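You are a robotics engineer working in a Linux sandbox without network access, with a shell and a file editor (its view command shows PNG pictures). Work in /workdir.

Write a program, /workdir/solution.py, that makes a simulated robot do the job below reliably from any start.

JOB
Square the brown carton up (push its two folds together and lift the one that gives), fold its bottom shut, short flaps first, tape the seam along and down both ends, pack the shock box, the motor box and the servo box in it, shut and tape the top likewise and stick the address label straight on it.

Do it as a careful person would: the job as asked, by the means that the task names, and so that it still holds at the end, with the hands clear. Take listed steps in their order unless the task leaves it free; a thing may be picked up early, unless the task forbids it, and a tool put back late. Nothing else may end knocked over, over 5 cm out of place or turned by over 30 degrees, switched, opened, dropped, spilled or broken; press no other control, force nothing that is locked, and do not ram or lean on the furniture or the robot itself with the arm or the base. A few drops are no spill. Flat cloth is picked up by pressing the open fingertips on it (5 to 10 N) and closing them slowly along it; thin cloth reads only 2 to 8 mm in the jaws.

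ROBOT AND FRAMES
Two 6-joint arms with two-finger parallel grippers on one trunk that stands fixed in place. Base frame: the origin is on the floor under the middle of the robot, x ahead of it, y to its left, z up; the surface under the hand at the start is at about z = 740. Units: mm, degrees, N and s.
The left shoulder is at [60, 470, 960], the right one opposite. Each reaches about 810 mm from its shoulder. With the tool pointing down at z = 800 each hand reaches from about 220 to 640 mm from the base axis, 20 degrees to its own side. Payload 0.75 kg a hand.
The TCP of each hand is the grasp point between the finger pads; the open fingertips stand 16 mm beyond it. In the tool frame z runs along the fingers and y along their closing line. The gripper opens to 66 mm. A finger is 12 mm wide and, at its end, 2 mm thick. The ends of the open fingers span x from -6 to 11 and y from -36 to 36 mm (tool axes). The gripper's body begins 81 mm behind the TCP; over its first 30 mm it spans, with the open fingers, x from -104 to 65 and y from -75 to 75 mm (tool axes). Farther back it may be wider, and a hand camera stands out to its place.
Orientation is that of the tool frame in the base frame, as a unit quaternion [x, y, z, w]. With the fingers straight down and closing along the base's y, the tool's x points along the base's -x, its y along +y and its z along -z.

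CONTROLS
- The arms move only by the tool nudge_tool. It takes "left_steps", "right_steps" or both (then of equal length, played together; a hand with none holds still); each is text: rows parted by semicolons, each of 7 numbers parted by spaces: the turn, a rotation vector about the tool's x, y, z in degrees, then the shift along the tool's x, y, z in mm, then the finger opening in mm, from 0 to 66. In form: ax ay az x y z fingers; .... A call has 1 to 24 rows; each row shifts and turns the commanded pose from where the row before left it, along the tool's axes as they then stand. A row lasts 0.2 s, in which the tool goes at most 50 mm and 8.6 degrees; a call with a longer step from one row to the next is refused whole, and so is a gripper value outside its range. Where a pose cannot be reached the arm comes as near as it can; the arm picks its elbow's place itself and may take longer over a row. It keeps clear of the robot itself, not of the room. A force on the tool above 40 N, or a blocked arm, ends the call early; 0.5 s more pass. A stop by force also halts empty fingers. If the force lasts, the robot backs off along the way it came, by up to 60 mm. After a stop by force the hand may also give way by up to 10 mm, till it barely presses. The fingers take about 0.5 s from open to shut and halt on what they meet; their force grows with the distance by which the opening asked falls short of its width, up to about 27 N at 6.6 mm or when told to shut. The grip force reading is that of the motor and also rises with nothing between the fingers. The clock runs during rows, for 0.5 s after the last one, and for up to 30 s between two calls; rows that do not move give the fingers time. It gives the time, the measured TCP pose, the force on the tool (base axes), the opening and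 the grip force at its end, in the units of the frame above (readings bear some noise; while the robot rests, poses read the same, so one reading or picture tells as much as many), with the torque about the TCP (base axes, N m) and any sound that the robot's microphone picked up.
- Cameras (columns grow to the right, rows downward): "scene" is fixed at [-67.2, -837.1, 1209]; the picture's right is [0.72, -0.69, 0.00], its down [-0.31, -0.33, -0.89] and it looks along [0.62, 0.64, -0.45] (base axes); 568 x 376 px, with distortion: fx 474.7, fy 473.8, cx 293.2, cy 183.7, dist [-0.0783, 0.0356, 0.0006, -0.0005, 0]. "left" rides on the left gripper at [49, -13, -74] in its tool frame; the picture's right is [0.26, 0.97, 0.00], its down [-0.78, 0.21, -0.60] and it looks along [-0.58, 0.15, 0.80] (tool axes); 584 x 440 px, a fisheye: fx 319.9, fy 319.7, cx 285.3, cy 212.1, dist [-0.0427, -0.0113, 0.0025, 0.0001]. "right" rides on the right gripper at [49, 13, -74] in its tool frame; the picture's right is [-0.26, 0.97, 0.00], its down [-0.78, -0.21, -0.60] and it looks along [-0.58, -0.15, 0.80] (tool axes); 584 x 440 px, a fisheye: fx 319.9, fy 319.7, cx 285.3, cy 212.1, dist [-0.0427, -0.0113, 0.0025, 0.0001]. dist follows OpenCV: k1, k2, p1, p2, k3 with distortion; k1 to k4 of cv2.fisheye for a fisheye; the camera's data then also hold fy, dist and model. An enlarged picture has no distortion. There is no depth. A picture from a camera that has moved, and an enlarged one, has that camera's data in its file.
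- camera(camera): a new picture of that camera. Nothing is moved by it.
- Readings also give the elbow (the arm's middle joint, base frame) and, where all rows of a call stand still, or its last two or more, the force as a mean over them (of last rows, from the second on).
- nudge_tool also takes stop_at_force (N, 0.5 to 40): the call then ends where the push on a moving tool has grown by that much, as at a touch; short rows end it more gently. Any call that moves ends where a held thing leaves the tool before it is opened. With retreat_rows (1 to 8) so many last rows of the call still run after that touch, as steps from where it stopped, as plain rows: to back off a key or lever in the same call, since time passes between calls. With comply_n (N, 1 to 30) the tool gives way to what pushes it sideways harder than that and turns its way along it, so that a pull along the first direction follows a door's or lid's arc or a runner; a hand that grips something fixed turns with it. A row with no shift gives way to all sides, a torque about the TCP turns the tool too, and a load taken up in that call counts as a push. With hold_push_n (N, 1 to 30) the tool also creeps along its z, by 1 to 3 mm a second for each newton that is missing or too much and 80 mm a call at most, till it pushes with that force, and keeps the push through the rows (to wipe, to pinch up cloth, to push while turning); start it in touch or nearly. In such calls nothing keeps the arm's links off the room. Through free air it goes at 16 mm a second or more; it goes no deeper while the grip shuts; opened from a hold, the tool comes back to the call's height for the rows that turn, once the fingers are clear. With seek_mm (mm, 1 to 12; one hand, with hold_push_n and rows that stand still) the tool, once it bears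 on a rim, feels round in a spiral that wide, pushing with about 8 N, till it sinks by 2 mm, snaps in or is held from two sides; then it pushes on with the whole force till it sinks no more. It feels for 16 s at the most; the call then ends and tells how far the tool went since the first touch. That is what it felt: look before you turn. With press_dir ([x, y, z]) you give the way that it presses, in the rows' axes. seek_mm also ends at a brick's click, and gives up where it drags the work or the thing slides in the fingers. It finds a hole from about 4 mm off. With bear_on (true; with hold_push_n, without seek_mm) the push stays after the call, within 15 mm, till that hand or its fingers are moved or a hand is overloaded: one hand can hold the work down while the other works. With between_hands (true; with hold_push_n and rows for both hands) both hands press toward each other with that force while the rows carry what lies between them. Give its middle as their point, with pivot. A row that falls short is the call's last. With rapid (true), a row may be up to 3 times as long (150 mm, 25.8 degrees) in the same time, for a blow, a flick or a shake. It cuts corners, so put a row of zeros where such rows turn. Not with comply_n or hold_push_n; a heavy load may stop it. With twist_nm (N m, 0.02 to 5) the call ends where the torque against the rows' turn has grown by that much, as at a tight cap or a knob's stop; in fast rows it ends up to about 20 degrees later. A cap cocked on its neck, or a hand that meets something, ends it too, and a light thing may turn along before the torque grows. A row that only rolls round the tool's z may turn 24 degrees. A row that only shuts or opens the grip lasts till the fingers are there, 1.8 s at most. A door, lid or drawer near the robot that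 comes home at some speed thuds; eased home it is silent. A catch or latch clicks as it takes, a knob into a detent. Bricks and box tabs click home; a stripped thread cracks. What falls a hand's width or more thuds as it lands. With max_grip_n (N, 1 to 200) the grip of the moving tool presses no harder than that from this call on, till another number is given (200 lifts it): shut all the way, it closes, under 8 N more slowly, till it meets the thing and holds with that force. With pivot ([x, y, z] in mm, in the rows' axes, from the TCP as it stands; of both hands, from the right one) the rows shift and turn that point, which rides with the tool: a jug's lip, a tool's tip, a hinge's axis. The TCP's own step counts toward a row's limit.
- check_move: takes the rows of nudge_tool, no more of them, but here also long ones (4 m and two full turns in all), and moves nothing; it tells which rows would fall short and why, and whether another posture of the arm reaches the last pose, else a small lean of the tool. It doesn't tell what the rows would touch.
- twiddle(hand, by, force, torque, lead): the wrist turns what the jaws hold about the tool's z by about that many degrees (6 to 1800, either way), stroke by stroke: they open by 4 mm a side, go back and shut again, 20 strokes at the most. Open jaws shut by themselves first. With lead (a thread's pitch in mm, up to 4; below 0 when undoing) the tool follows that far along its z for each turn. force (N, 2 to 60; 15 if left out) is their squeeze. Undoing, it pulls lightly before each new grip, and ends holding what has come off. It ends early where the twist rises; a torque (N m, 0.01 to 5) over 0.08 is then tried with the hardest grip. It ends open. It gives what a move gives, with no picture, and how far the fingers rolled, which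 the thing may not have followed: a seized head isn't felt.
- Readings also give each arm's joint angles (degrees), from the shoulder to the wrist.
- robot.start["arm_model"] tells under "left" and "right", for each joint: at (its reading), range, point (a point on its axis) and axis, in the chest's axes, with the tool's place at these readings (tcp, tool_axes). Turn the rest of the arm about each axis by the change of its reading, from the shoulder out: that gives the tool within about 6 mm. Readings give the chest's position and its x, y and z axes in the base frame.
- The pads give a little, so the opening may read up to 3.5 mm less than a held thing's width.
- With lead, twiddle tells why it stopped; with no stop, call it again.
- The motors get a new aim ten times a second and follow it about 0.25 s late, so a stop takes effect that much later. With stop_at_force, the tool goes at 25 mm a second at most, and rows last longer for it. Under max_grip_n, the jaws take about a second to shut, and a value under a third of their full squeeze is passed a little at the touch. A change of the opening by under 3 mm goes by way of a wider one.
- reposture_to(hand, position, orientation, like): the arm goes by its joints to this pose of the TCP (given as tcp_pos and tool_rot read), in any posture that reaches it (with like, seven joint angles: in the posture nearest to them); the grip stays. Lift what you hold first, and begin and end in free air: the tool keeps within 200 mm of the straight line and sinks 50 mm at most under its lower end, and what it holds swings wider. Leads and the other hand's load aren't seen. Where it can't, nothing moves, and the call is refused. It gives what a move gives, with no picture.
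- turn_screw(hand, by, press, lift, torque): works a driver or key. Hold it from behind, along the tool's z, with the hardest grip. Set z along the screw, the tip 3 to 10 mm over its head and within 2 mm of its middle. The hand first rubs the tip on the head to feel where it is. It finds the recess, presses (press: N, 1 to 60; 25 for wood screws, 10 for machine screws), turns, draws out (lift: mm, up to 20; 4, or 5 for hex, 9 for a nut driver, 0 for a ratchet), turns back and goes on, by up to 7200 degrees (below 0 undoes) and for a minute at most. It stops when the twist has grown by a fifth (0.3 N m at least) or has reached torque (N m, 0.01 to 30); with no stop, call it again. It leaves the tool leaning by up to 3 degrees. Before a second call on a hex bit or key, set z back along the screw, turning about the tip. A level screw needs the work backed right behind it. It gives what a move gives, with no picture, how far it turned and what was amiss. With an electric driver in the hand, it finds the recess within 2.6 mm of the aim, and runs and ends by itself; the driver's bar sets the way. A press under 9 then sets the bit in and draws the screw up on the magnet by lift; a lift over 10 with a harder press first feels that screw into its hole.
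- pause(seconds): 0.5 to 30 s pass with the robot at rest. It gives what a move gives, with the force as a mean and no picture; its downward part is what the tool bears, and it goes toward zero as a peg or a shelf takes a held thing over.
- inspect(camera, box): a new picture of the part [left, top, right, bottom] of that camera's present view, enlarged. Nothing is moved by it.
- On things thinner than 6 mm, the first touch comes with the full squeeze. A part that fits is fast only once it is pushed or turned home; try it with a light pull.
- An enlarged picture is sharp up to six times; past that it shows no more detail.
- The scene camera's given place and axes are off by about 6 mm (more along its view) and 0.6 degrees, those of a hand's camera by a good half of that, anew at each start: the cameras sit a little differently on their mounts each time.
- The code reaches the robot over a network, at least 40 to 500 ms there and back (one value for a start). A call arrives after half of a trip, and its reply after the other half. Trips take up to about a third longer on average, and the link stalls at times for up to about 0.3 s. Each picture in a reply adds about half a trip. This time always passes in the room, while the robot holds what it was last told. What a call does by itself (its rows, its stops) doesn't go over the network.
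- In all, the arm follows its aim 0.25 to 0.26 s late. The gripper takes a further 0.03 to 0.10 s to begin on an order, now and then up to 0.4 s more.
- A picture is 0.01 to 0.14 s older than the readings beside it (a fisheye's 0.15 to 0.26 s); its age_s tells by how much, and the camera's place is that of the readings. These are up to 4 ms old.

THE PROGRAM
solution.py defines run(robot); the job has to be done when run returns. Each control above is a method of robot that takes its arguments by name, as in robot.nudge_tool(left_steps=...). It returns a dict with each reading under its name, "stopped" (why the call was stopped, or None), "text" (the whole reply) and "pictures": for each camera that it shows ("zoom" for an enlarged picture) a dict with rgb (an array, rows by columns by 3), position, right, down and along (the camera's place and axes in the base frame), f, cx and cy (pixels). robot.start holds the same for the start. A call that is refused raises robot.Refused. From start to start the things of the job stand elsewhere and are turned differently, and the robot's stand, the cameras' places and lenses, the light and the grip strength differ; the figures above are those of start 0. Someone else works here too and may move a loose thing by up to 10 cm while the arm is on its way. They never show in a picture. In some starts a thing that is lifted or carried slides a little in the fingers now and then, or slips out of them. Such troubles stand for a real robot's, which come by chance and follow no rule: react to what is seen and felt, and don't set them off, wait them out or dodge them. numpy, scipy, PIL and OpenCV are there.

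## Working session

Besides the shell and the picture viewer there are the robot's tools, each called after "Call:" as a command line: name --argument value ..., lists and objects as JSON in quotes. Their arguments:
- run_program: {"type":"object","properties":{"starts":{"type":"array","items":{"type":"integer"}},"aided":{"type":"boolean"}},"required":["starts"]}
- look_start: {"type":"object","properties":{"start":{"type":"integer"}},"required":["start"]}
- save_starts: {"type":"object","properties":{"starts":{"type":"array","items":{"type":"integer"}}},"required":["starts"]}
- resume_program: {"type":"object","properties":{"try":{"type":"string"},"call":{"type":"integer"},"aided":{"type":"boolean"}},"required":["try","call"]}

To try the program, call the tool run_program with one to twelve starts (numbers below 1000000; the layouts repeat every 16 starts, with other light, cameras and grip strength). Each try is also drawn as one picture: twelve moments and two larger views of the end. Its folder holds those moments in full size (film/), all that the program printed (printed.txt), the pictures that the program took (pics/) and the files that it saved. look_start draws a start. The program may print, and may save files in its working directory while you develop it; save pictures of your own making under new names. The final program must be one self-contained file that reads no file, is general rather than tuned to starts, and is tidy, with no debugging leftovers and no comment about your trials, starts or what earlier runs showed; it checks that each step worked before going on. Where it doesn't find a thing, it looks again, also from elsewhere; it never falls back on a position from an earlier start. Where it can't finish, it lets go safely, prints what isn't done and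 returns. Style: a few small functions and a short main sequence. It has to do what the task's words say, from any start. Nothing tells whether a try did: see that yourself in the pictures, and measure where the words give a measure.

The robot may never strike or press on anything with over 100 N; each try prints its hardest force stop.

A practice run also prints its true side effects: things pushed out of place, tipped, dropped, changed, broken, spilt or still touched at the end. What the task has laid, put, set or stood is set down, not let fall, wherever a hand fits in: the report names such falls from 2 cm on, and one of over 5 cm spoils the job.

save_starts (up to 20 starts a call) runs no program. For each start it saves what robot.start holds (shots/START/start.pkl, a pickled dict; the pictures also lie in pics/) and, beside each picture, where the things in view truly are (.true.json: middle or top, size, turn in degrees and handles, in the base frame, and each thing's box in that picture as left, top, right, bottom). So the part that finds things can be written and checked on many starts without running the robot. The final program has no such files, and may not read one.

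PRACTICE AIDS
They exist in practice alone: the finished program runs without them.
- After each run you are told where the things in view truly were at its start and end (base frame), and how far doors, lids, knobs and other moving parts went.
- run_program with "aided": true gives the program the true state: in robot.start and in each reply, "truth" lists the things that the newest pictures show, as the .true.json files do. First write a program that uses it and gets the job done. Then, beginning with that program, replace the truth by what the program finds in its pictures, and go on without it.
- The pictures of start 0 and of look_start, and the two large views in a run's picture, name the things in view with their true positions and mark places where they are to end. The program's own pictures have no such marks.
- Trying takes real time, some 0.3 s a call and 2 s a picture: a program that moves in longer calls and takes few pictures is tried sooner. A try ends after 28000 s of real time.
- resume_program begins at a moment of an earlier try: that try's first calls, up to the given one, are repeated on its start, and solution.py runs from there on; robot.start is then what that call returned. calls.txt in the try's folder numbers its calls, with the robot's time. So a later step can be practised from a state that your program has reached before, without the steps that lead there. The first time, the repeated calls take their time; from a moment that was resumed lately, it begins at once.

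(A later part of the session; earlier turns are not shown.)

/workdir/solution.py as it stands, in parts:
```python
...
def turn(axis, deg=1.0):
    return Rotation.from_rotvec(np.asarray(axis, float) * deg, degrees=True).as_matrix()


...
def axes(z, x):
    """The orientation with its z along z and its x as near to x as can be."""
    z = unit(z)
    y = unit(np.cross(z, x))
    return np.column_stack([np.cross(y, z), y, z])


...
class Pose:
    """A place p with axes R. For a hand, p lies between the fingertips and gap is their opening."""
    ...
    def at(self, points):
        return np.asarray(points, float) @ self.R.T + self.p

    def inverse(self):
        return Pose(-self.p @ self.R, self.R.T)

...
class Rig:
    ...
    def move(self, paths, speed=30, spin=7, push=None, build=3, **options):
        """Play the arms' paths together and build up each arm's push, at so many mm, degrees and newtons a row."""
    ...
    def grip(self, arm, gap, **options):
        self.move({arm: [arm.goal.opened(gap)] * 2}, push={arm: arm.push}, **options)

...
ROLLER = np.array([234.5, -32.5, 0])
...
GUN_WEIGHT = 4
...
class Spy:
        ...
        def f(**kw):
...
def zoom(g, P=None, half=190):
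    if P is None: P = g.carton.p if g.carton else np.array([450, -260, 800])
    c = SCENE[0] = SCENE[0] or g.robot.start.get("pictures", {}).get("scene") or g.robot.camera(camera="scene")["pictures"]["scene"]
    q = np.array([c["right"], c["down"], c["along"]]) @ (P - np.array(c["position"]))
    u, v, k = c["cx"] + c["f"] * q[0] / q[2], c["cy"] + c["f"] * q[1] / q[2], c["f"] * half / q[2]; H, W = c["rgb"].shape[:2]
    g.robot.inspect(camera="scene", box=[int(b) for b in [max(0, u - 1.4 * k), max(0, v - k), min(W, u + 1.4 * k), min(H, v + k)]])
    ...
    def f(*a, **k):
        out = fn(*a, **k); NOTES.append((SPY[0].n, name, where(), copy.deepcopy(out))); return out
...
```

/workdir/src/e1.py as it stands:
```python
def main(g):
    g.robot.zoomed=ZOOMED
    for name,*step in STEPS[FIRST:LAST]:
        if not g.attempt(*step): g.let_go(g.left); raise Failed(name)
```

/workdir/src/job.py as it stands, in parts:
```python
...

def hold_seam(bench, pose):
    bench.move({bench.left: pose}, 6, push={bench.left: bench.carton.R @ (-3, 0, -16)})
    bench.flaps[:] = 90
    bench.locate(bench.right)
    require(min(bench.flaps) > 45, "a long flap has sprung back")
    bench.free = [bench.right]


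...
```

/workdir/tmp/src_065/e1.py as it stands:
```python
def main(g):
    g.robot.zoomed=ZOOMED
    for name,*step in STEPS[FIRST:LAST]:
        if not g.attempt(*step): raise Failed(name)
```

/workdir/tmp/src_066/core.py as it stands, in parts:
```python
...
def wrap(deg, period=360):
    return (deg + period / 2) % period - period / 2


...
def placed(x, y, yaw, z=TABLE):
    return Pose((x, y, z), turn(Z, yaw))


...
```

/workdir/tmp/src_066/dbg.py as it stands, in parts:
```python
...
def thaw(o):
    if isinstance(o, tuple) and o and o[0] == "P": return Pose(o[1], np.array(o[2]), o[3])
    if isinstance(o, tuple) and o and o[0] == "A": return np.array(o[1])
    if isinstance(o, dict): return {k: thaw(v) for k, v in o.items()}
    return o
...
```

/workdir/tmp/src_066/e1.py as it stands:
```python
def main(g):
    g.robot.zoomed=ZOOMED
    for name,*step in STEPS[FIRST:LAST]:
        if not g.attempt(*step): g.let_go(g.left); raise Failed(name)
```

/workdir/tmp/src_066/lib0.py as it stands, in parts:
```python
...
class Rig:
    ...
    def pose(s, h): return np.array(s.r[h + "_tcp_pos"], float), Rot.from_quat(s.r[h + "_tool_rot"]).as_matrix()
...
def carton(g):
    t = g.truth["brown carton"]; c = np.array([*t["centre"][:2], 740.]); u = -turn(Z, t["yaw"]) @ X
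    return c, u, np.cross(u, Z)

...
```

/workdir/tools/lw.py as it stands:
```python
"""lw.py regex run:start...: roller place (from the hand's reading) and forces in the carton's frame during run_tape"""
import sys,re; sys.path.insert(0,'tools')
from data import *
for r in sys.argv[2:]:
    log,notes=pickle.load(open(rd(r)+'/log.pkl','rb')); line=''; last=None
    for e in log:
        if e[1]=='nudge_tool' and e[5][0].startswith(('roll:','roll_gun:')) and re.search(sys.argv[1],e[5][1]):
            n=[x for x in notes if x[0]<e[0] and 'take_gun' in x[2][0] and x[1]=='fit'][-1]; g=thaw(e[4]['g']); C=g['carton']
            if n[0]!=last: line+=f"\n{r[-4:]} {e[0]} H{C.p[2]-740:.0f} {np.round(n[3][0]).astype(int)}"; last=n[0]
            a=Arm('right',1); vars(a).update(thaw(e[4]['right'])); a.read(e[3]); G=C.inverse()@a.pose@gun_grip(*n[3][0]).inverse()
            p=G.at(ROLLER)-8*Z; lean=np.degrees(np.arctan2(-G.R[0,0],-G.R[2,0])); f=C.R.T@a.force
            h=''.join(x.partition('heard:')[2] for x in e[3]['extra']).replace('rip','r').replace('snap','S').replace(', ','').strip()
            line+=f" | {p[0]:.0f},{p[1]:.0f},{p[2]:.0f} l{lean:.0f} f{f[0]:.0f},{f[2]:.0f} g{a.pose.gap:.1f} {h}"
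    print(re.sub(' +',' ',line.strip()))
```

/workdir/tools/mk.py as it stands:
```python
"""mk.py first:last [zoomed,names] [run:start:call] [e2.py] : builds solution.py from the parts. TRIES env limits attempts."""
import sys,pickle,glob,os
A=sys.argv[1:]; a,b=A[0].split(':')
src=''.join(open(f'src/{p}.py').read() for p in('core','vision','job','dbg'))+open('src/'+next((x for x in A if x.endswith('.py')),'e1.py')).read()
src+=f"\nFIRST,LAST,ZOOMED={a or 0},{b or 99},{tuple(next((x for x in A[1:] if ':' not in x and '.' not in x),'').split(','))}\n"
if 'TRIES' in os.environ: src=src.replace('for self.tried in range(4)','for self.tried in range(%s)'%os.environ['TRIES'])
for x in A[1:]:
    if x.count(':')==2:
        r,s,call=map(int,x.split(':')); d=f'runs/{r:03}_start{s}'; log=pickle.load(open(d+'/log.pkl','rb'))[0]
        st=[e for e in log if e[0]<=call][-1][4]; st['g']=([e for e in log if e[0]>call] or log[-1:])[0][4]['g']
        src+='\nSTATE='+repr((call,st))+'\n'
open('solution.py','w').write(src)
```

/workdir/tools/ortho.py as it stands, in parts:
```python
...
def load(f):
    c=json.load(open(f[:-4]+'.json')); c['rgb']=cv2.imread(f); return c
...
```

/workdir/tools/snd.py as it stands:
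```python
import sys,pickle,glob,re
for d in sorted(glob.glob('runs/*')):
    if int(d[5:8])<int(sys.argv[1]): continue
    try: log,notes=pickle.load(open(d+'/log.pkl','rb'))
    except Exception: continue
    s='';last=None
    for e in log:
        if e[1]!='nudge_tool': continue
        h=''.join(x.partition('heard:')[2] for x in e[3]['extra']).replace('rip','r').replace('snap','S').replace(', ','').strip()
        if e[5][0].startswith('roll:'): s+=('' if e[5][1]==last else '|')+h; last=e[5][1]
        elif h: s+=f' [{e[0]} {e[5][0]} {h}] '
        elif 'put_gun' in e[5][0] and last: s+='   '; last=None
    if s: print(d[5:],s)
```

```bash
cd /workdir; grep -n "roll_gun(bench" solution.py | cut -c1-75; python3 tools/lw.py ':10(45|55|57)' 71:3200 71:3201 71:3205 71:3207 71:3208 71:3209 71:3212 71:3213 71:3214 71:3215 | sed 's/ l-1[0-9]//g' | cut -c1-330
```

```text
997:def roll_gun(bench, speed, ahead, down, *spots):
1042:    roll_gun(bench, 15, 0, 0, (-150, 45, -10))
1044:        roll_gun(bench, 12, 0, 0, (-145, 0, -10), (-145, -54, -10), (-
1045:        sounds = roll_gun(bench, 4, force, -1, *[(-120, -54, -10)] * (
1048:        roll_gun(bench, 15, 0, 0, (-150, 2, -10), (-215, 30, -10))
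1055:    roll_gun(bench, 2, 4, -1, (-120, 16, -10), (-120, 27, -10))
1056:    roll_gun(bench, 3, 0, 0, (-96, 27, -14))
1057:    require("rip" in roll_gun(bench, 4, 0.5, 6, *[(-99, 10, -16)] * 7,
1059:    require("rip" in roll_gun(bench, 6, 1, 6, (0, 10, -15)), "the tape
1065:    roll_gun(bench, 6, 2, 6, (50, 10, 5), (100, 10, 45))
1072:    roll_gun(bench, 4, 0, 3, (129, 10, steep - 5))
1074:        roll_gun(bench, 4, 0, 0, (132, up + 7, steep), (132, up, steep
1075:        sounds = roll_gun(bench, 3, -8, 0, *[(118, up, steep)] * 6, (1
1080:            or any("snap" in roll_gun(bench, 5, -6, 0, (118, -46, lean
1088:    roll_gun(bench, 6, 0, 0, way[0])
1089:    roll_gun(bench, 20, 0, 0, *way[1:], (-180, 80, -10))
3200 146 H171 [50 12 -2] | -93,4,-41 f-7,-8 g25.1 | -93,3,1 f-7,-8 g25.1 | -92,4,-54 f-8,-5 g25.1 | -84,5,2 f-7,-8 g26.6 | -91,5,-53 f-9,-4 g25.4 | -75,5,3 f-7,-7 g27.6 
3200 192 H171 [51 12 0] | -96,5,-40 f-8,-8 g25.0 | -95,4,1 f-7,-8 g25.0 | -94,3,-53 f-9,-4 g25.3 | -88,5,1 f-7,-8 g26.4 | -94,5,-53 f-8,-4 g24.9 | -78,6,3 f-7,-8 g28.0 
3200 238 H171 [52 13 1] | -98,5,-40 f-7,-7 g24.7 | -97,5,2 f-7,-8 g25.0 | -96,4,-53 f-9,-4 g25.0 | -88,6,1 f-8,-8 g26.5 | -92,5,-54 f-9,-4 g25.5 | -79,6,1 f-8,-8 g27.9 
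3200 284 H171 [51 12 0] | -96,6,-42 f-8,-9 g25.0 | -95,5,-1 f-6,-7 g25.0 | -93,5,-55 f-10,-5 g25.2 | -86,6,-0 f-7,-8 g27.0 | -93,4,-55 f-8,-4 g25.3 | -79,6,-2 f-8,-8 g27.8
3201 144 H171 [42 11 -5] | -96,3,-40 f-7,-8 g24.2 | -94,2,2 f-7,-8 g24.2 rr | -92,-2,33 f3,-6 g22.1 r | -74,-1,14 f-4,5 g22.1 rr
3201 429 H101 [49 9 -6] | -82,-3,-35 f-4,-4 g23.1 | -75,3,-3 f-4,-10 g22.4 | -79,2,-55 f-9,-6 g21.7 r | -73,5,-3 f-5,-11 g22.3 Srr | -97,-1,26 f3,-6 g22.0 | -82,9,-3 f-5,-4 g21.6 
3201 475 H101 [49 9 -6] | -96,6,-42 f-8,-9 g24.2 Sr | -91,2,3 f-6,-4 g24.2 | -100,6,-56 f-11,-5 g24.1 r | -81,5,3 f-6,-3 g24.1 | -93,6,-56 f-9,-4 g23.5 r | -78,6,2 f-8,-6 g24.4 
3201 523 H101 [50 10 -6] | -94,5,-44 f-10,-9 g22.8 | -66,0,2 f-2,-8 g22.7 | -82,-2,-52 f-9,-3 g22.0 | -60,3,-0 f-3,-10 g22.0 | -81,-1,-53 f-10,-4 g21.9 | -54,5,0 f-3,-10 g22.2 r
3201 571 H101 [49 11 -6] | -98,4,-38 f-6,-8 g23.5 rSr | -93,0,3 f-6,-4 g23.5 rr | -96,1,27 f1,-6 g21.5 r | -75,-0,9 f-3,4 g21.5 r
3205 147 H171 [50 11 -4] | -91,5,-36 f-7,-8 g24.1 | -89,4,3 f-6,-7 g24.1 rr | -97,1,31 f3,-7 g21.7 | -74,1,13 f-4,5 g22.1 rr
3205 394 H101 [51 10 -2] | -91,7,-38 f-6,-9 g25.2 r | -91,7,-1 f-7,-9 g25.2 | -89,8,-53 f-9,-7 g25.5 r | -86,8,-1 f-7,-8 g25.4 | -93,7,-57 f-10,-7 g24.4 | -79,10,-1 f-7,-9 g27.3 
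3205 440 H101 [50 12 -4] | -90,4,-43 f-7,-9 g25.2 rr | -90,3,-1 f-6,-9 g25.2 | -94,-1,27 f3,-6 g21.9 | -74,-1,9 f-4,3 g22.0 Srrr
3207 191 H171 [35 11 1] | -92,5,-41 f-7,-9 g24.6 | -91,4,1 f-6,-8 g24.7 rr | -90,1,32 f4,-6 g21.6 r | -72,-0,16 f-4,5 g21.9 rr
3207 450 H101 [37 13 2] | -92,1,-36 f-7,-9 g24.5 rSr | -90,4,0 f-6,-9 g24.4 rr | -93,-0,32 f3,-5 g21.7 r | -77,-1,12 f-3,2 g21.7 r
3208 144 H171 [50 11 -7] | -99,6,-44 f-9,-9 g23.6 | -99,5,-2 f-7,-9 g23.6 rr | -93,-1,31 f3,-9 g21.5 r | -75,-1,14 f-4,6 g21.5 r
3208 434 H101 [49 9 -9] | -94,8,-47 f-7,-9 g24.1 rr | -94,6,-7 f-7,-9 g24.1 | -92,1,24 f3,-7 g21.7 | -75,-2,10 f-4,5 g21.7 Srr
3209 144 H171 [44 8 -1] | -97,4,-38 f-8,-8 g24.1 r | -96,3,-1 f-8,-8 g24.1 rr | -91,-2,31 f2,-6 g21.6 r | -72,-3,14 f-4,6 g21.6 
3209 184 H171 [50 11 -5] | -99,6,-42 f-9,-9 g23.8 | -97,5,-1 f-8,-8 g23.8 rr | -93,1,32 f2,-7 g21.9 r | -76,-1,13 f-3,6 g21.8 r
3212 145 H171 [48 9 -6] | -99,5,-42 f-9,-8 g23.9 | -96,4,0 f-8,-8 g24.0 rr | -94,-1,32 f4,-6 g21.7 r | -75,-0,14 f-4,5 g21.8 rr
3212 214 H171 [47 10 -7] | -99,5,-41 f-9,-10 g23.5 | -95,3,1 f-7,-9 g23.5 rr | -92,-2,32 f3,-6 g22.1 r | -74,-0,12 f-3,5 g22.0 rr
3212 282 H171 [48 9 -5] | -98,5,-40 f-8,-8 g23.5 | -93,3,4 f-6,-8 g23.5 rr | -95,-1,32 f3,-7 g21.7 r | -75,-0,14 f-3,5 g21.7 rr
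3212 525 H101 [48 9 -6] | -98,6,-41 f-8,-8 g23.8 r | -98,7,-3 f-8,-10 g23.8 | -97,5,-54 f-10,-10 g24.7 r | -93,7,-3 f-10,-9 g24.9 | -99,6,-57 f-12,-5 g23.6 | -78,7,-0 f-9,-9 g24.6 
3212 571 H101 [48 10 -6] | -101,7,-45 f-9,-10 g24.3 | -100,6,-3 f-8,-9 g24.3 | -100,5,-56 f-11,-6 g24.2 rr | -97,7,-4 f-9,-9 g24.9 | -94,3,28 f2,-7 g21.6 Sr | -75,-0,11 f-4,3 g21.5 rr
3212 637 H101 [48 10 -5] | -99,6,-42 f-8,-10 g23.7 | -99,6,-5 f-7,-9 g23.7 | -92,8,-56 f-8,-7 g24.3 rr | -91,6,-3 f-9,-9 g24.3 | -93,-0,26 f3,-6 g22.0 Sr | -74,-1,9 f-4,5 g22.0 rr
3212 705 H101 [47 9 -7] | -100,8,-41 f-7,-9 g23.8 r | -99,6,-3 f-8,-9 g23.9 | -97,7,-55 f-9,-9 g24.5 r | -95,7,-4 f-9,-10 g24.3 | -99,3,-56 f-11,-4 g23.8 r | -77,7,-2 f-8,-9 g24.2
3213 145 H171 [48 11 -6] | -98,5,-39 f-8,-8 g23.8 r | -97,5,-1 f-8,-7 g23.8 rr | -93,-0,30 f3,-7 g22.0 r | -74,-1,14 f-4,6 g22.0 rr
3213 384 H101 [49 7 -5] | -93,8,-46 f-7,-8 g24.2 rr | -92,9,-6 f-7,-9 g24.1 | -92,4,24 f3,-6 g21.7 Sr | -73,1,9 f-3,5 g21.8 rr
3214 144 H171 [36 13 1] | -95,3,-40 f-8,-9 g23.7 | -93,3,2 f-7,-8 g23.7 rr | -92,-1,34 f3,-6 g21.8 | -71,-3,19 f-3,6 g21.9 
3214 184 H171 [44 13 0] | -97,5,-37 f-8,-8 g23.7 | -96,5,1 f-8,-9 g23.7 rr | -92,-1,33 f2,-7 g21.8 | -71,-2,18 f-4,6 g22.3 
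3214 239 H171 [46 14 -1] | -99,6,-38 f-8,-8 g23.4 | -97,5,-2 f-9,-8 g23.4 r | -94,6,-52 f-8,-9 g24.1 | -92,6,0 f-9,-8 g24.1 r | -98,6,-54 f-10,-5 g23.3 | -89,8,0 f-10,-8 g24.5
3215 147 H171 [49 9 -5] | -93,4,-40 f-6,-7 g23.6 | -90,3,3 f-6,-8 g23.6 rr | -94,-1,30 f3,-7 g21.5 | -75,-1,13 f-4,6 g21.7 rr
3215 391 H101 [48 8 -6] | -93,6,-45 f-8,-10 g24.0 r | -93,4,-3 f-7,-9 g24.0 | -93,4,-56 f-12,-5 g23.8 r | -89,6,-2 f-9,-9 g24.6 | -93,5,-55 f-9,-6 g24.0 | -78,8,-1 f-9,-9 g24.9 
3215 437 H101 [48 11 -5] | -95,5,-43 f-7,-9 g23.7 r | -95,5,-2 f-7,-8 g23.7 | -95,5,-55 f-11,-6 g23.9 r | -88,7,-1 f-8,-9 g24.1 | -93,4,-55 f-9,-6 g23.5 r | -80,8,-0 f-9,-8 g23.9 
3215 483 H101 [52 7 0] | -101,7,-45 f-8,-10 g23.5 r | -99,6,-4 f-7,-9 g23.5 | -97,4,-57 f-9,-5 g24.0 rr | -93,6,-4 f-9,-9 g24.5 | -95,-0,25 f2,-7 g21.8 Sr | -73,-3,11 f-4,6 g22.0 rr
```

```bash
cd /workdir; grep -n "if roll(4, force\|(-99, 10" runs/066_start1602/solution.py | cut -c1-40; python3 tools/lw.py ':10(38|41|43)' 66:1602 66:1606 66:1609 66:1610 66:1611 66:1613 | sed 's/ l-1[0-9]//g' | grep H101 | cut -c1-200; cat tools/amb2.py; ALL=1 python3 tools/amb2.py 71 | cut -c1-200
```

```text
1038:        if roll(4, force, -1, *[(-1
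1043:    require("rip" in roll(4, 0.5, 6
1602 406 H101 [53 12 4] | -103,5,-27 f-8,-9 g23.0 rSr | -103,4,-6 f-7,-9 g23.0 r | -93,0,24 f0,-8 g21.5 | -75,-3,10 f-4,5 g21.7 rr
1606 401 H101 [40 10 -3] | -100,5,-26 f-7,-9 g23.6 Sr | -100,3,-4 f-7,-9 g23.6 r | -87,2,24 f-0,-8 g21.7 | -72,-4,12 f-4,5 g21.6 rr
1609 493 H101 [37 9 -1] | -99,3,-19 f-6,-9 g23.4 rSr | -99,3,0 f-7,-8 g23.4 r | -90,0,30 f-1,-7 g21.7 r | -75,-0,11 f-4,3 g21.7 r
1610 450 H101 [49 9 -4] | -99,6,-23 f-6,-8 g23.3 rSr | -100,4,-3 f-5,-8 g23.3 r | -97,0,25 f-0,-8 g22.1 | -80,0,8 f-4,2 g22.1 rr
1611 443 H101 [52 10 -3] | -97,4,-22 f-7,-9 g24.3 Sr | -96,4,-0 f-6,-8 g24.5 r | -92,1,27 f0,-7 g21.9 r | -73,1,9 f-4,3 g22.0 rr
1613 468 H101 [50 12 -4] | -99,5,-25 f-7,-9 g23.8 rSr | -99,4,-3 f-6,-8 g23.8 r | -93,0,24 f-0,-7 g21.8 | -77,-0,9 f-3,4 g22.0 rr
import sys,glob; sys.path.insert(0,'tools')
from data import *
for r in sys.argv[1:]:
  for d in sorted(glob.glob(f'runs/{int(r):03}_*')):
    if not os.path.exists(d+'/log.pkl'): continue
    log,notes=pickle.load(open(d+'/log.pkl','rb')); S=shots(d); seen=set()
    for c,k,w,(o) in notes:
        if k!='fit' or not w[0].startswith('locate') or not('check_tape' in ' '.join(w) or 'tape_seam' in (w+[''])[1]): continue
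        ss=[s for s in S if 0<=c-s[0]<2 and s[1] in('left','right')]; H=thaw(ss[0][5]['g'])['carton'].p[2]
        if (H,) in seen and 'ALL' not in os.environ or len(ss)<2: continue
        seen.add((H,)); C=placed(*o[0][:3],H); line=f'{d[-4:]} {c} H{H-740:.0f}'
        for s in ss:
            v=view(s); E=C@Pose(R=turn(Z,180*(s[1]=='left')))@Pose(-104*X)
            f=lambda P:np.log(np.median(v.sample(v.rgb,E.at(P)[None])[0],0)+4)
            line+=f' | {s[1][0]} '+' '.join(f'{abs(f(block((-4,),(-8,0,8),(z-2,z,z+2)))-f(block((-4,),(-55,-45,45,55),(z-2,z,z+2)))).max()*100:.0f}' for z in range(-8,-70,-8))
            line+=f' top '+' '.join(f'{abs(f(block(range(x,x+30,5),(-10,-6,6,10),(6,)))-f(block(range(x,x+30,5),(-55,-45,45,55),(6,)))).max()*100:.0f}' for x in (10,40,70))
        print(line)
3201 174 H171 | l 70 68 65 63 63 55 10 2 top 66 68 65 | r 36 36 36 38 41 37 4 2 top 54 44 25
3201 601 H101 | l 50 52 51 46 41 39 35 32 top 66 66 63 | r 2 2 3 6 7 7 5 4 top 13 10 24
3205 177 H171 | l 78 78 79 74 13 1 1 1 top 61 64 59 | r 32 28 16 18 16 13 4 1 top 22 43 52
3205 470 H101 | l 80 77 78 70 20 2 3 24 top 62 65 65 | r 4 3 1 1 5 54 58 51 top 65 57 34
3207 221 H171 | l 71 68 65 63 68 55 7 1 top 66 68 65 | r 39 37 35 34 32 35 24 3 top 59 53 36
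3207 480 H101 | l 58 55 51 45 21 42 45 41 top 64 67 68 | r 34 34 31 32 33 33 37 38 top 60 50 29
3208 174 H171 | l 77 68 66 64 63 59 15 1 top 66 70 67 | r 37 36 38 36 38 42 17 3 top 75 68 48
3208 465 H101 | l 64 62 59 49 49 44 39 36 top 66 67 68 | r 2 1 1 1 7 50 61 48 top 76 66 42
3209 214 H171 | l 78 72 71 69 71 63 7 1 top 62 65 64 | r 42 41 43 44 46 43 8 1 top 55 51 34
3212 176 H171 | l 75 76 52 3 0 1 0 1 top 62 65 62 | r 16 13 14 13 14 10 6 0 top 32 49 54
3212 244 H171 | l 76 75 58 2 0 0 0 2 top 63 66 60 | r 16 15 14 16 20 15 4 1 top 36 51 54
3212 313 H171 | l 73 74 71 73 64 12 0 1 top 64 67 60 | r 13 13 14 15 17 13 3 1 top 33 49 53
3213 175 H171 | l 79 79 81 28 3 0 2 1 top 64 66 63 | r 13 14 12 14 14 17 14 2 top 32 51 55
3213 415 H101 | l 67 61 62 53 8 0 4 37 top 65 65 65 | r 1 2 3 2 12 56 49 42 top 64 58 39
3215 178 H171 | l 78 78 75 76 76 74 16 2 top 64 66 61 | r 30 27 23 23 24 11 1 1 top 39 49 49
3215 518 H101 | l 79 78 76 55 32 68 65 54 top 67 66 66 | r 41 20 2 1 19 56 52 42 top 58 49 30
```

```bash
cd /workdir; for r in 067 068 069 070; do echo "== $r: $(grep -h 'for .* in ((' runs/${r}_start1603/solution.py | tail -1 | cut -c1-40)"; grep -v '^ *$' runs/${r}_start1603/printed.txt | cut -c1-130; done; python3 - <<'E'
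import pickle
log,notes=pickle.load(open('runs/071_start3200/log.pkl','rb'))
for e in log:
    if 136<e[0]<147:
        print(e[0],e[1],e[5][:2],[{k:v for k,v in t.items() if k not in('name','box')} for t in e[3].get('truth',[]) if 'gun' in t['name']][:e[0]==141])
E
```

```text
== 067:     for lean,force in ((-10,8),(-10,5),(
-10 8 -97,-53 g23.3  | -92,-38 g23.9  | -91,-19 g23.9  | -90,2 g23.9  | -212,18 g22.3 
-10 5 -109,-55 g22.7  | -102,-38 g23.2  | -101,-19 g23.2  | -100,1 g23.2  | -211,18 g22.2 
-20 8 -99,-50 g23.6  | -95,-34 g24.3  | -93,-16 g24.3  | -92,5 g24.3  | -211,18 g22.5 
-20 5 -106,-52 g22.9  | -104,-37 g23.0  | -103,-18 g23.0  | -102,3 g23.1  | -211,18 g22.5 
-30 8 -103,-50 g24.0  | -95,-32 g25.1  | -94,-13 g25.1  | -93,7 g25.1  | -212,19 g22.8 
-30 5 -108,-51 g22.7  | -105,-35 g23.2  | -104,-16 g23.2  | -103,4 g23.2  | -212,19 g22.6 
-42 8 -103,-47 g24.3  | -97,-30 g25.1  | -96,-11 g25.1  | -95,10 g25.1  | -213,20 g22.4 
-42 5 -112,-50 g22.8  | -107,-33 g23.0  | -106,-14 g23.0  | -106,7 g23.0  | -213,21 g22.7 
-30 11 -86,-44 g25.4  | -80,-26 g25.8  | -79,-8 g25.8  | -79,12 g25.8  | -213,19 g22.3 
-20 11 -87,-47 g25.4  | -82,-31 g26.4  | -81,-14 g26.4  | -80,7 g26.4  | -215,18 g20.9 
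-10 8 -100,-53 g21.7  | -97,-38 g22.2  | -96,-18 g22.2  | -95,2 g22.2  | -213,18 g20.6 
== 068:     for side,twist,bank in ((0,7,0),(0,-
0 7 0 -88,4,-29 tw7 g23.8  | -86,4,3 tw7 g23.8  | .2 
0 -7 0 -95,3,-30 tw-7 g23.5  | -93,3,1 tw-7 g23.5 r | 3 S
9 0 0 -91,13,-29 tw0 g23.8  | -89,14,3 tw0 g23.8  | .7 
-9 0 0 -92,-2,-28 tw1 g23.4  | -91,-4,2 tw0 g23.4  | .2 
0 0 7 -95,7,-29 tw1 g23.1  | -93,6,2 tw1 g23.1  | .2 
0 0 -7 -91,4,-28 tw0 g24.0  | -89,5,3 tw0 g24.0  | .3 
0 14 0 -89,6,-27 tw15 g23.2  | -88,7,4 tw15 g23.3  | .9 
0 -14 0 -95,6,-30 tw-13 g23.4  | -94,4,1 tw-13 g23.4  | .9 
== 069:     for lean,force,twist,amp in ((-10,8,
[ 379.3 -290.1  911. ] 115.93653840277095
-10 8 -5 7 -91 g24.1  | -90 g24.1 rr | 2 S
-10 5 -4 7 -101 g23.2  | -100 g23.2  | .0 
-25 7 -5 7 -95 g24.0  | -95 g24.0  | .9 
-10 8 -4 0 -95 g23.2  | -93 g23.4 r | 6 S
-10 8 -10 0 -96 g23.0  | -94 g23.0 r | 5 S
-10 5 -4 0 -101 g22.2  | -99 g22.6  | .4 
-10 11 -8 7 -76 g26.1  | -78 g26.2  | .2 
== 070:     for lean,force,twist,a,b in ((-10,10
-10 10 -10 -60 -10 -91,-38 f-6,-8 g24.0  | -89,-12 f-5,-8 g24.0 r | 22.5 S
-10 12 -12 -60 -10 -83,-38 f-6,-8 g25.6  | -81,-12 f-7,-8 g25.6 r | 22.9 S
-10 9 -8 -10 -60 -94,-32 f-5,-0 g23.6 rr | -94,-57 f-6,-1 g23.8  | 22.6 S
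-40 9 0 -10 -60 -94,-23 f-5,-1 g24.3 r | -95,-48 f-5,-1 g24.6  | 22.3 S
-62 10 0 -60 -10 -97,-28 f-4,-8 g23.2  | -96,-3 f-4,-8 g23.2  | g22.3 
-78 10 0 -60 -10 -99,-31 f-8,-9 g21.4  | -97,-5 f-8,-9 g21.4  | g21.4 
-78 14 0 -60 -10 -90,-32 f-7,-10 g21.5  | -89,-6 f-10,-9 g21.5  | g21.5 
stopped in row 3 (right hand): the force on the tool passed its limit at 40 N (the readings are from after the stop); the commande
137 nudge_tool ['travel:291', 'take_gun:1032'] []
138 nudge_tool ['travel:291', 'take_gun:1032'] []
139 pause ['take_gun:1033', 'tape_seam:1114'] []
140 camera ['take_gun:1033', 'tape_seam:1114'] []
141 nudge_tool ['travel:291', 'take_gun:1032'] []
142 pause ['take_gun:1033', 'tape_seam:1114'] []
143 camera ['take_gun:1033', 'tape_seam:1114'] []
144 nudge_tool ['roll_gun:1002', 'tape_right_end:1042'] []
145 nudge_tool ['roll_gun:1002', 'tape_right_end:1044'] []
146 nudge_tool ['roll_gun:1002', 'tape_right_end:1045'] []
```

```bash
cd /workdir; cat > src/e2.py <<'E'
def main(g):
    g.robot.zoomed=()
    left,right=g.arms; grip=g.gun_grip; right.point = grip.inverse().at(ROLLER)
    def roll(speed, ahead, down, *spots, build=0.5):
        g.sounds = ""
        P=[g.carton @ Pose((a, 0, u+8), turn(Z,twist)@turn(Y, lean) @ axes(Y, -Z)) @ Pose(-ROLLER) @ grip for a,u in spots]
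        g.move({right: P,left:left.goal}, speed, 6, {right: g.carton.R @ (ahead, 0, GUN_WEIGHT - down),left:g.carton.R@(-.5*ahead,0,-18)}, build=build)
        G=g.carton.inverse()@right.pose@grip.inverse(); p=G.at(ROLLER)-8*Z; f=g.carton.R.T@right.force
        return f"{p[0]:.0f},{p[2]:.0f} f{f[0]:.0f} g{right.pose.gap:.1f} "+"".join("S" if "snap" in w else "r" for w in g.sounds.replace(",", " ").split() if "snap" in w or "rip" in w)
    for lean,force,twist in ((-10,8,0),(-10,10,-8),(-10,6,0),(-10,6,-7),(-10,8,-14),(-10,8,6),(-10,8,-6),(-25,7,-5),(-55,6,0),(-55,9,0),(-55,9,-6),(-3,7,-5)):
        try:
            roll(25,0,0,(-165,-10,),(-145,-56),(-122,-56),build=3)
            o=[roll(4,force,-1,*[(-120,-56)]*int(force+2),(-120,-30),build=1)]
            zoom(g,g.carton.at((-125,0,-5)),62)
            T=g.robot.log[-1][3].get('truth',[])
            o.append(roll(4,force,-1,(-120,-2)))
            o.append(roll(25,0,0,(-150,-2),(-215,20),build=4)[-2:])
            print(lean,force,twist," | ".join(o),[(t['name'][-8:],np.round(g.carton.inverse().at(t['centre'])).tolist()) for t in T if 'gun' in t['name'] or 'right wall' in t['name']])
        except Failed as e: print(str(e)[:50])
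E
python3 tools/mk.py : 71:3200:143 e2.py; grep -c gun_grip solution.py; tail -c 6000 solution.py | grep -o "'gun_grip': ([^)]*)" | cut -c1-100
```

```text
10
'gun_grip': ('P', [57.31510630731331, 0.0, -16.56731022572913], [[0.649403121475928, 7.9528945407179
```

Call:
resume_program --try "071_start3200" --call 143 --aided true

```text
start 3200: the program ran to its end; ended at 457 s after 60 calls; force stops 0; side effects: parcel back bottom is still touched; parcel front bottom is still touched; picture: runs/072_start3200/film.png
truly, at the start (base frame, mm): brown carton middle [462.0, -292.0, 742.0], turned -91.0 degrees; shock box middle [380.0, 93.0, 758.0], turned -168.0 degrees; brown carton inside top [417.0, -292.0, 818.0], turned -91.0 degrees; motor box middle [304.0, 158.0, 767.0], turned -168.0 degrees; servo box middle [418.0, 183.0, 762.0], turned -168.0 degrees; address label middle [492.0, -67.0, 815.0], turned -84.0 degrees; spares board middle [361.0, 132.0, 743.0], turned -168.0 degrees; brown carton front bottom flap middle [373.0, -291.0, 742.0], turned to 0.0 degrees (shut 90.0, open 0.0); brown carton left bottom flap middle [377.0, -261.0, 748.0], turned to 0.0 degrees (shut 90.0, open 0.0); brown carton left wall middle [462.0, -262.0, 748.0], turned to 2.0 degrees (shut 90.0, open 0.0); brown carton back bottom flap middle [371.0, -441.0, 751.0], turned to 0.0 degrees (shut 90.0, open 0.0); brown carton back wall middle [459.0, -442.0, 751.0], turned to 178.0 degrees (shut 90.0, open 0.0); label feeder middle [518.0, -64.0, 777.0], turned -84.0 degrees; brown carton left top flap middle [547.0, -264.0, 748.0], turned to 0.0 degrees (shut 90.0, open 0.0); brown carton front top flap middle [550.0, -294.0, 742.0], turned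 to 0.0 degrees (shut 90.0, open 0.0); brown carton back top flap middle [548.0, -444.0, 751.0], turned to 0.0 degrees (shut 90.0, open 0.0)
truly, at the end (base frame, mm): brown carton middle [286.0, -314.0, 866.0], turned -62.0 degrees; shock box middle [380.0, 93.0, 758.0], turned -168.0 degrees; brown carton inside top [354.0, -278.0, 911.0], turned -62.0 degrees; motor box middle [304.0, 158.0, 767.0], turned -168.0 degrees; servo box middle [418.0, 183.0, 762.0], turned -168.0 degrees; address label middle [492.0, -67.0, 815.0], turned -84.0 degrees; brown carton left bottom flap middle [322.0, -221.0, 911.0], turned to 93.2 degrees (shut 90.0, open 0.0); brown carton left wall middle [306.0, -186.0, 866.0], turned to 87.4 degrees (shut 90.0, open 0.0); brown carton back bottom flap middle [391.0, -266.0, 917.0], turned to 90.3 degrees (shut 90.0, open 0.0); brown carton front bottom flap middle [320.0, -296.0, 917.0], turned to 90.4 degrees (shut 90.0, open 0.0); brown carton back wall middle [425.0, -249.0, 866.0], turned to 92.6 degrees (shut 90.0, open 0.0); brown carton right bottom flap middle [389.0, -341.0, 912.0], turned to 91.1 degrees (shut 90.0, open 0.0); brown carton left top flap middle [306.0, -186.0, 781.0], turned to 0.1 degrees (shut 90.0, open 0.0); brown carton back top flap middle [425.0, -249.0, 778.0], turned to 0.1 degrees (shut 90.0, open 0.0); brown carton right wall middle [405.0, -376.0, 866.0], turned to 87.4 degrees (shut 90.0, open 0.0); brown carton right top flap middle [405.0, -376.0, 782.0], turned to 0.2 degrees (shut 90.0, open 0.0)
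truly, parts that move: brown carton front bottom flap turns from 90 (shut) to 0 (open) degrees: 0 at the start, -2.7 to 90.4 on the way, 90.4 at the end; brown carton left bottom flap turns from 90 (shut) to 0 (open) degrees: 0 at the start, 0 to 155.5 on the way, 93.2 at the end; brown carton left wall turns from 90 (shut) to 0 (open) degrees: 2 at the start, 2 to 135 on the way, 87.4 at the end; brown carton back bottom flap turns from 90 (shut) to 0 (open) degrees: 0 at the start, -53 to 90.3 on the way, 90.3 at the end; brown carton back wall turns from 90 (shut) to 0 (open) degrees: 178 at the start, 45 to 178 on the way, 92.6 at the end; brown carton left top flap turns from 90 (shut) to 0 (open) degrees: 0 at the start, -0.1 to 0.2 on the way, 0.1 at the end; brown carton front top flap turns from 90 (shut) to 0 (open) degrees: 0 at the start, -3.7 to 2.2 on the way, 1.4 at the end; brown carton back top flap turns from 90 (shut) to 0 (open) degrees: 0 at the start, 0 to 5.4 on the way, 0.1 at the end
```

```bash
cd /workdir; grep -v '^ *$' runs/072_start3200/printed.txt | cut -c1-150; python3 tools/v.py 72:3200 z 0 9999 4 0.68
```

```text
-10 8 0 -99,-32 f-6 g24.2 r | -99,-4 f-6 g24.2 rr |  S [('tape gun', [-187.0, 3.0, 100.0])]
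-10 10 -8 -94,-33 f-7 g24.8  | -94,-5 f-7 g24.9  | 9  [('tape gun', [-185.0, 16.0, 96.0])]
stopped in row 7 (right hand): the held thing left
-10 6 -7 -87,-16 f-0 g0.0  | -87,13 f-0 g0.0  | 0  [('ght wall', [-112.0, 4.0, -45.0])]
-10 8 -14 -80,-16 f-0 g0.0  | -80,13 f-1 g0.0  | 0  [('ght wall', [-112.0, 4.0, -45.0])]
-10 8 6 -76,-14 f-0 g0.0  | -75,15 f-0 g0.0  | 0  [('ght wall', [-112.0, 4.0, -45.0])]
-10 8 -6 -77,-15 f0 g0.0  | -77,14 f-0 g0.0  | 0  [('ght wall', [-112.0, 4.0, -45.0])]
-25 7 -5 -84,-10 f-1 g0.0  | -84,18 f-1 g0.0  | 0  [('ght wall', [-112.0, 4.0, -45.0])]
-55 6 0 -99,-4 f-3 g0.0  | -99,25 f-0 g0.0  | 0  [('ght wall', [-112.0, 4.0, -45.0])]
-55 9 0 -90,0 f-0 g0.0  | -90,28 f-1 g0.0  | 0  [('ght wall', [-112.0, 4.0, -45.0])]
-55 9 -6 -89,-1 f-1 g0.0  | -89,27 f-1 g0.0  | 0  [('ght wall', [-112.0, 4.0, -45.0])]
-3 7 -5 -85,-18 f0 g0.0  | -85,11 f-0 g0.0  | 0  [('ght wall', [-112.0, 4.0, -45.0])]
13 pictures
```

View /workdir/tmp/m.jpg

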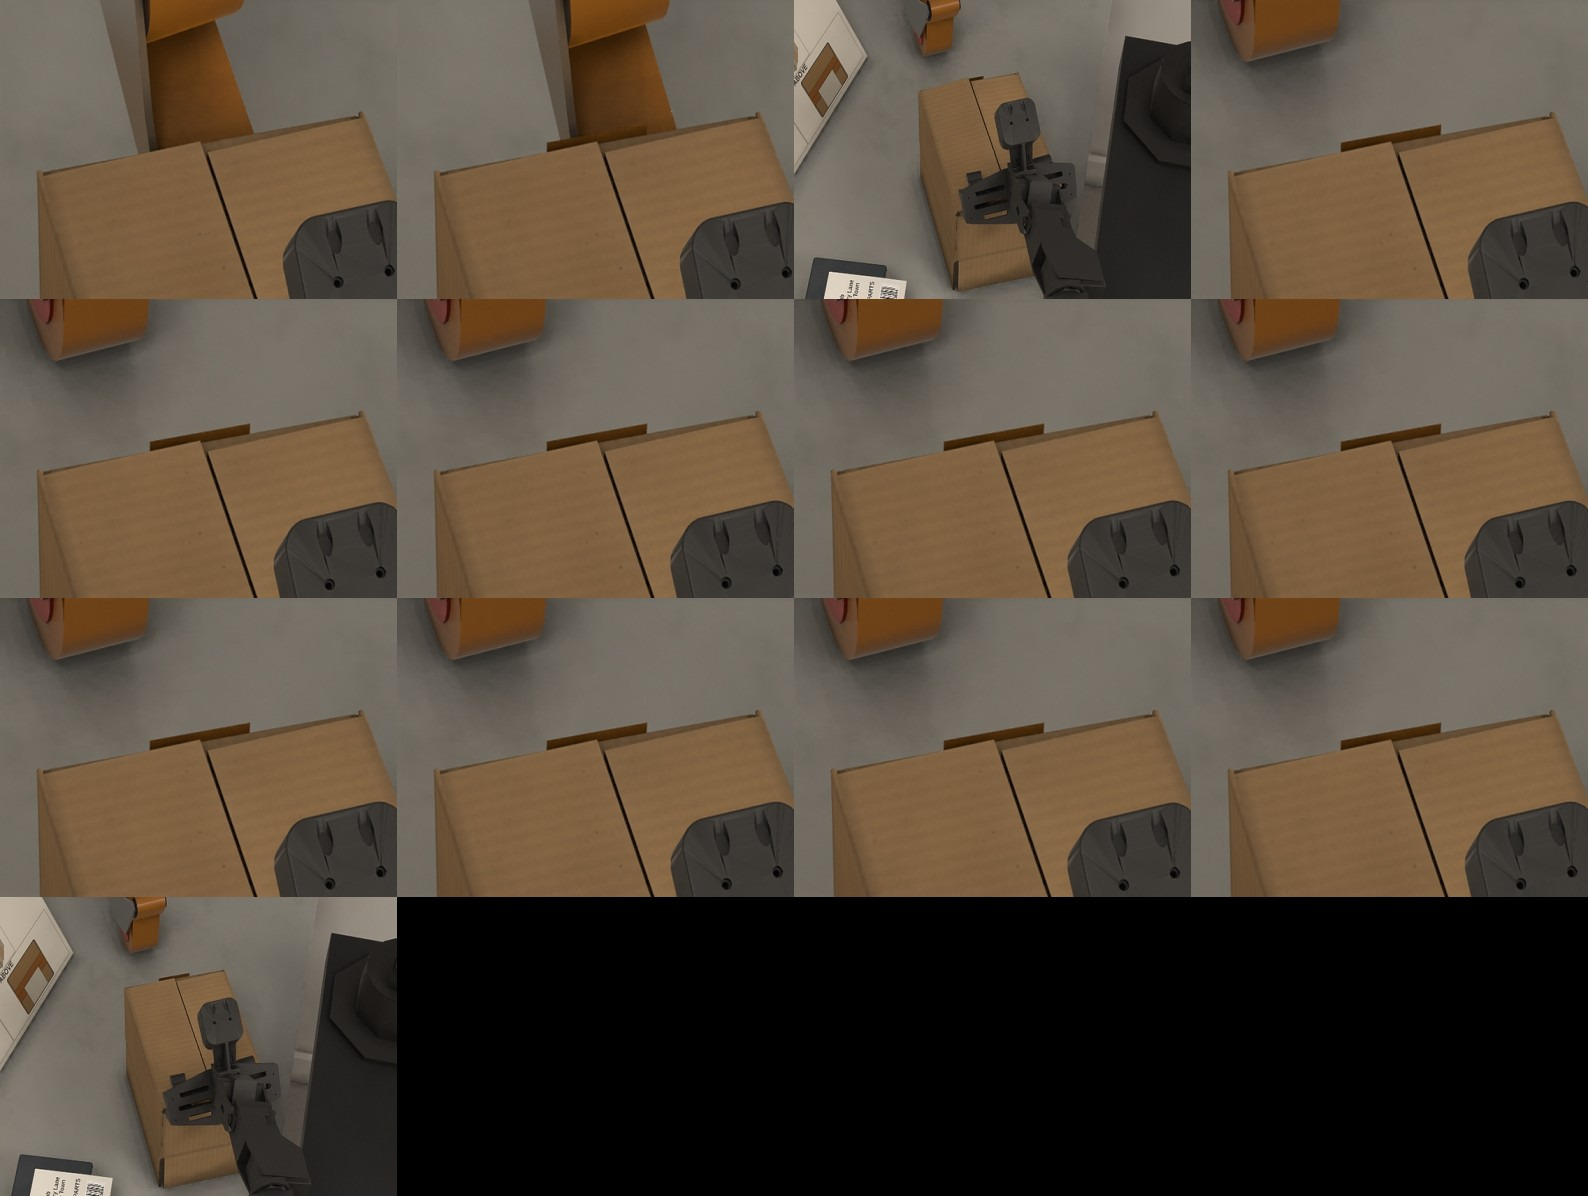

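```bash
cd /workdir; python3 - <<'E'
import sys; sys.path.insert(0,'tools')
from data import *
log,notes=pickle.load(open('runs/072_start3200/log.pkl','rb'))
k=0
for e in log:
    T=[t for t in e[3].get('truth',[]) if 'gun' in t['name']]
    if T and k<4:
        k+=1; print(e[0],{a:b for a,b in T[0].items() if a not in('name',)})
C=thaw(log[3][4]['g'])['carton']; print(C.p,C.yaw)
for e in log[8:15]: print(e[0],e[1],e[3].get('right_grip_width'),e[3].get('right_grasp_force'),[x[:150] for x in e[3]['extra']])
# carton yaw error at each hold_seam
for d in sorted(glob.glob('runs/071_*'))+['runs/066_start1603','runs/066_start1615','runs/066_start1610']:
    if not os.path.exists(d+'/log.pkl'): continue
    log,notes=pickle.load(open(d+'/log.pkl','rb')); line=d[-4:]+f" G{max(e[3].get('right_grasp_force',0) for e in log):.0f}"
    for c,k,w,o in notes:
        if k=='fit' and 'hold_seam' in ' '.join(w):
            T={t['name'].replace('brown carton ',''):t for e in log if e[0]==c for t in e[3].get('truth',[])}
            t=T.get('right wall'); C=placed(*o[0][:3])
            if t: line+=f" |{c} {np.round(C.inverse().at(t['centre'])[:2]).astype(int)} {wrap(t['yaw']-C.yaw,90):.1f}"
    print(line)
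E
```

```text
147 {'centre': [441.0, -442.0, 1010.0], 'size': [307.0, 125.0, 58.0], 'yaw': 149.0, 'tilt': 88, 'foot_top_z': [852.0, 1169.0], 'handles': [[439.0, -432.0, 1105.0]]}
148 {'centre': [441.0, -442.0, 1011.0], 'size': [307.0, 125.0, 58.0], 'yaw': 149.0, 'tilt': 88, 'foot_top_z': [852.0, 1170.0], 'handles': [[439.0, -432.0, 1105.0]]}
153 {'centre': [429.0, -446.0, 1007.0], 'size': [307.0, 125.0, 58.0], 'yaw': 167.0, 'tilt': 86, 'foot_top_z': [848.0, 1166.0], 'handles': [[429.0, -433.0, 1101.0]]}
[ 356.2 -275.6  911. ] 118.04860698683298
152 nudge_tool 24.8 22.0 []
153 inspect None None []
154 nudge_tool 24.9 21.5 []
155 nudge_tool 21.9 22.1 []
156 nudge_tool 0.0 17.2 ['heard: thud', 'stopped in row 7 (right hand): the held thing left the tool; the commanded pose is now the measured one']
157 inspect None None []
158 nudge_tool 0.0 17.0 []Traceback (most recent call last):
  File "<stdin>", line 19, in <module>
KeyError: 'yaw'
```

```bash
cd /workdir; sed -i "s/startswith('roll:')/startswith(('roll:','roll_gun:'))/" tools/snd.py; python3 tools/snd.py 66 2>&1 | cut -c1-170 | head -12;  python3 tools/lw.py ':10(65|72|75|80)' 71:3201 71:3205 71:3207 71:3208 71:3209 71:3212 71:3213 71:3215 | sed 's/ g21\.[0-9]//g' | cut -c1-250
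```

```text
066_start1602 |||rrr|||rr|rr|rrrr|||rr|S||   |||rSrr|||rr|rr|rrrr|||rrrSr|S||   
066_start1603 |||||||   |||r|S|||   |||rr|||rr|rr|rrrrr|||Sr|S||   |||r|||S|   
066_start1606 |||rr|r||rr|rr [151 run_tape:1050 r] |rrrr|||rr|S||   ||r|Srr|||rr|rr [407 run_tape:1049 r] |rrrr|||rrrSr|S||   
066_start1609 |||rr|r||rr|rrr|rrr|r||rr| [161 tape_seam:1084 S]    |||rrr|r||r|rr|rrrr|||rr|S||   |||rSrr|r||r|rrr|rrrr|||rrrSr|S||   
066_start1610 |||r|S|||   |||rr|||rr|rrr|rrrrr|||r|S||   |||rSrr|||rr|rrr|rrrrr|||rrSr|rS||   
066_start1611 |||rr|||rr|rrr|rrrr|||Sr|S||   |||rr|||rr|rrr|rrrrr|||rr|S||   ||r|Srr|r||rr|rr|rrrr|||rrSr|S||   
066_start1613 |||rr|||rr|rrr|rrrr|||Sr|S||   |||rr|||rr|rrr|rrrrr|||r|S||   |||rSrr|||rr|rr|rrrr|||rSr|S||   
066_start1615 |||r|S|r|S|   |||rr|||rr|rrr|S||||| [216 let_go:715 thud] 
Traceback (most recent call last):
  File "/workdir/tools/snd.py", line 10, in <module>
    if e[5][0].startswith(('roll:','roll_gun:')): s+=('' if e[5][1]==last else '|')+h; last=e[5][1]
                                                            ~~~~^^^
3201 152 H171 [42 11 -5] | 65,-7,16 l10 f-4,10 g22.1 rr | 105,-0,7 l45 f-6,-2 g22.2 rr | 131,2,3 l59 f-6,-4 | 105,1,-37 l67 f6,-2 g23.5 rrr | 99,1,-44 l46 f10,-5 g23.4 S
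3201 579 H101 [49 11 -6] | 66,-7,11 l11 f-3,10 rrr | 105,2,1 l45 f-7,1 g22.6 r | 127,2,4 l52 f-9,-2 g22.0 | 112,5,-45 l58 f9,-1 g24.9 rrSr | 112,4,-45 l45 f16,-3 g24.9 S
3205 155 H171 [50 11 -4] | 72,-4,15 l9 f-2,10 g22.2 rrr | 109,7,3 l44 f-5,-1 g22.9 | 131,5,2 l59 f-7,-6 | 106,6,-38 l67 f6,-1 g24.2 r | 96,4,-40 l46 f9,-4 g24.2 S
3205 448 H101 [50 12 -4] | 72,-10,13 l9 f-2,11 rrr | 110,3,0 l44 f-5,-1 g23.1 rr | 132,4,-0 l59 f-7,-4 g22.0 | 105,5,-40 l67 f4,-2 g25.4 r | 101,3,-43 l46 f10,-4 g25.7 S
3207 199 H171 [35 11 1] | 69,-6,18 l10 f-3,11 rrr | 105,2,8 l45 f-5,1 g22.3 r | 131,5,2 l59 f-7,-4 | 104,3,-36 l68 f8,-1 g23.5 rr | 98,3,-42 l47 f10,-6 g23.6 S
3207 458 H101 [37 13 2] | 67,-7,14 l10 f-3,8 rrr | 103,2,7 l45 f-5,2 g22.2 rr | 127,3,2 l59 f-6,-3 | 104,4,-36 l67 f6,-1 g24.6 rr | 98,0,-39 l47 f11,-5 g24.8 S
3208 152 H171 [50 11 -7] | 64,-7,15 l11 f-2,10 rrr | 104,0,7 l45 f-7,-0 g22.2 rr | 131,4,1 l59 f-8,-6 | 107,3,-39 l67 f7,-1 g23.2 rrr | 101,3,-45 l46 f12,-4 g23.6 S
3208 442 H101 [49 9 -9] | 63,-10,11 l11 f-4,13 rrr | 102,2,2 l44 f-6,2 g22.8 r | 105,2,2 l45 f-6,2 g22.8 r | 130,5,-5 l59 f-9,-4 | 110,6,-44 l67 f5,-1 g23.2 rrSr | 105,5,-50 l46 f12,-6 g23.2 rS
3209 192 H171 [50 11 -5] | 63,-6,16 l11 f-4,10 rrr | 106,3,6 l44 f-6,-0 g22.7 rr | 131,4,1 l59 f-9,-5 | 106,4,-39 l67 f4,-2 g23.5 rrr | 100,4,-45 l46 f11,-6 g23.5 S
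3212 153 H171 [48 9 -6] | 65,-5,13 l10 f-4,8 rrr | 105,2,6 l43 f-5,-1 g22.5 r | 109,2,6 l44 f-5,-1 g22.5 | 132,4,4 l59 f-7,-5 g22.0 | 101,4,-34 l68 f4,-2 g23.0 rr | 98,4,-41 l46 f10,-3 g23.0 S
3212 222 H171 [47 10 -7] | 66,-5,12 l10 f-3,7 rrr | 109,1,5 l44 f-5,-1 g22.3 r | 132,4,1 l59 f-7,-5 | 102,4,-36 l68 f6,-1 g22.8 r | 99,2,-43 l46 f10,-5 g22.9 S
3212 290 H171 [48 9 -5] | 64,-5,13 l10 f-3,7 rr | 104,2,7 l43 f-5,-1 g22.3 rr | 108,3,6 l44 f-7,-0 g22.3 | 132,3,3 l59 f-8,-5 | 104,4,-35 l67 f7,-0 g23.1 rrr | 100,3,-43 l46 f12,-5 g22.4 S
3212 583 H101 [48 10 -6] | 67,-6,11 l10 f-4,9 | 115,7,-3 l42 f-6,-5 S | 130,5,1 l59 f-10,-5 | 97,3,-37 l68 f2,-2 g22.8 
3212 649 H101 [48 10 -5] | 68,-9,10 l10 f-3,12 g22.0 | 117,7,-9 l42 f-6,-6 S | 131,3,-2 l59 f-10,-4 | 89,-5,-20 l72 f3,6 g22.0 | 89,2,-36 l69 f-0,-1 g22.0
3213 153 H171 [48 11 -6] | 64,-7,15 l10 f-3,10 rr | 105,2,5 l44 f-6,1 g22.6 rr | 130,4,2 l59 f-7,-5 g22.0 | 102,3,-39 l67 f4,-2 g23.4 rr | 99,4,-45 l46 f10,-6 g23.4 S
3213 392 H101 [49 7 -5] | 68,-7,11 l10 f-2,12 rr | 105,4,1 l43 f-5,1 g22.3 rr | 108,4,-0 l44 f-6,1 g22.3 | 133,5,-3 l59 f-8,-4 | 108,7,-43 l67 f5,-1 g23.4 rr | 104,6,-50 l45 f11,-7 g23.4 S
3215 155 H171 [49 9 -5] | 67,-6,14 l10 f-3,9 rrr | 104,1,5 l43 f-5,-1 g22.6 r | 108,3,5 l44 f-2,1 g22.6 r | 132,4,2 l59 f-6,-4 | 108,4,-38 l67 f8,-1 g23.3 rrr | 100,3,-42 l46 f9,-4 g23.5 S
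3215 495 H101 [52 7 0] | 69,-10,13 l10 f-3,13 rrr | 105,3,1 l43 f-6,1 g22.9 r | 108,2,0 l44 f-7,-1 g22.9 r | 132,3,-2 l59 f-9,-5 | 113,4,-44 l66 f10,-2 g22.9 rr | 108,4,-49 l45 f12,-6 g22.9 S
```

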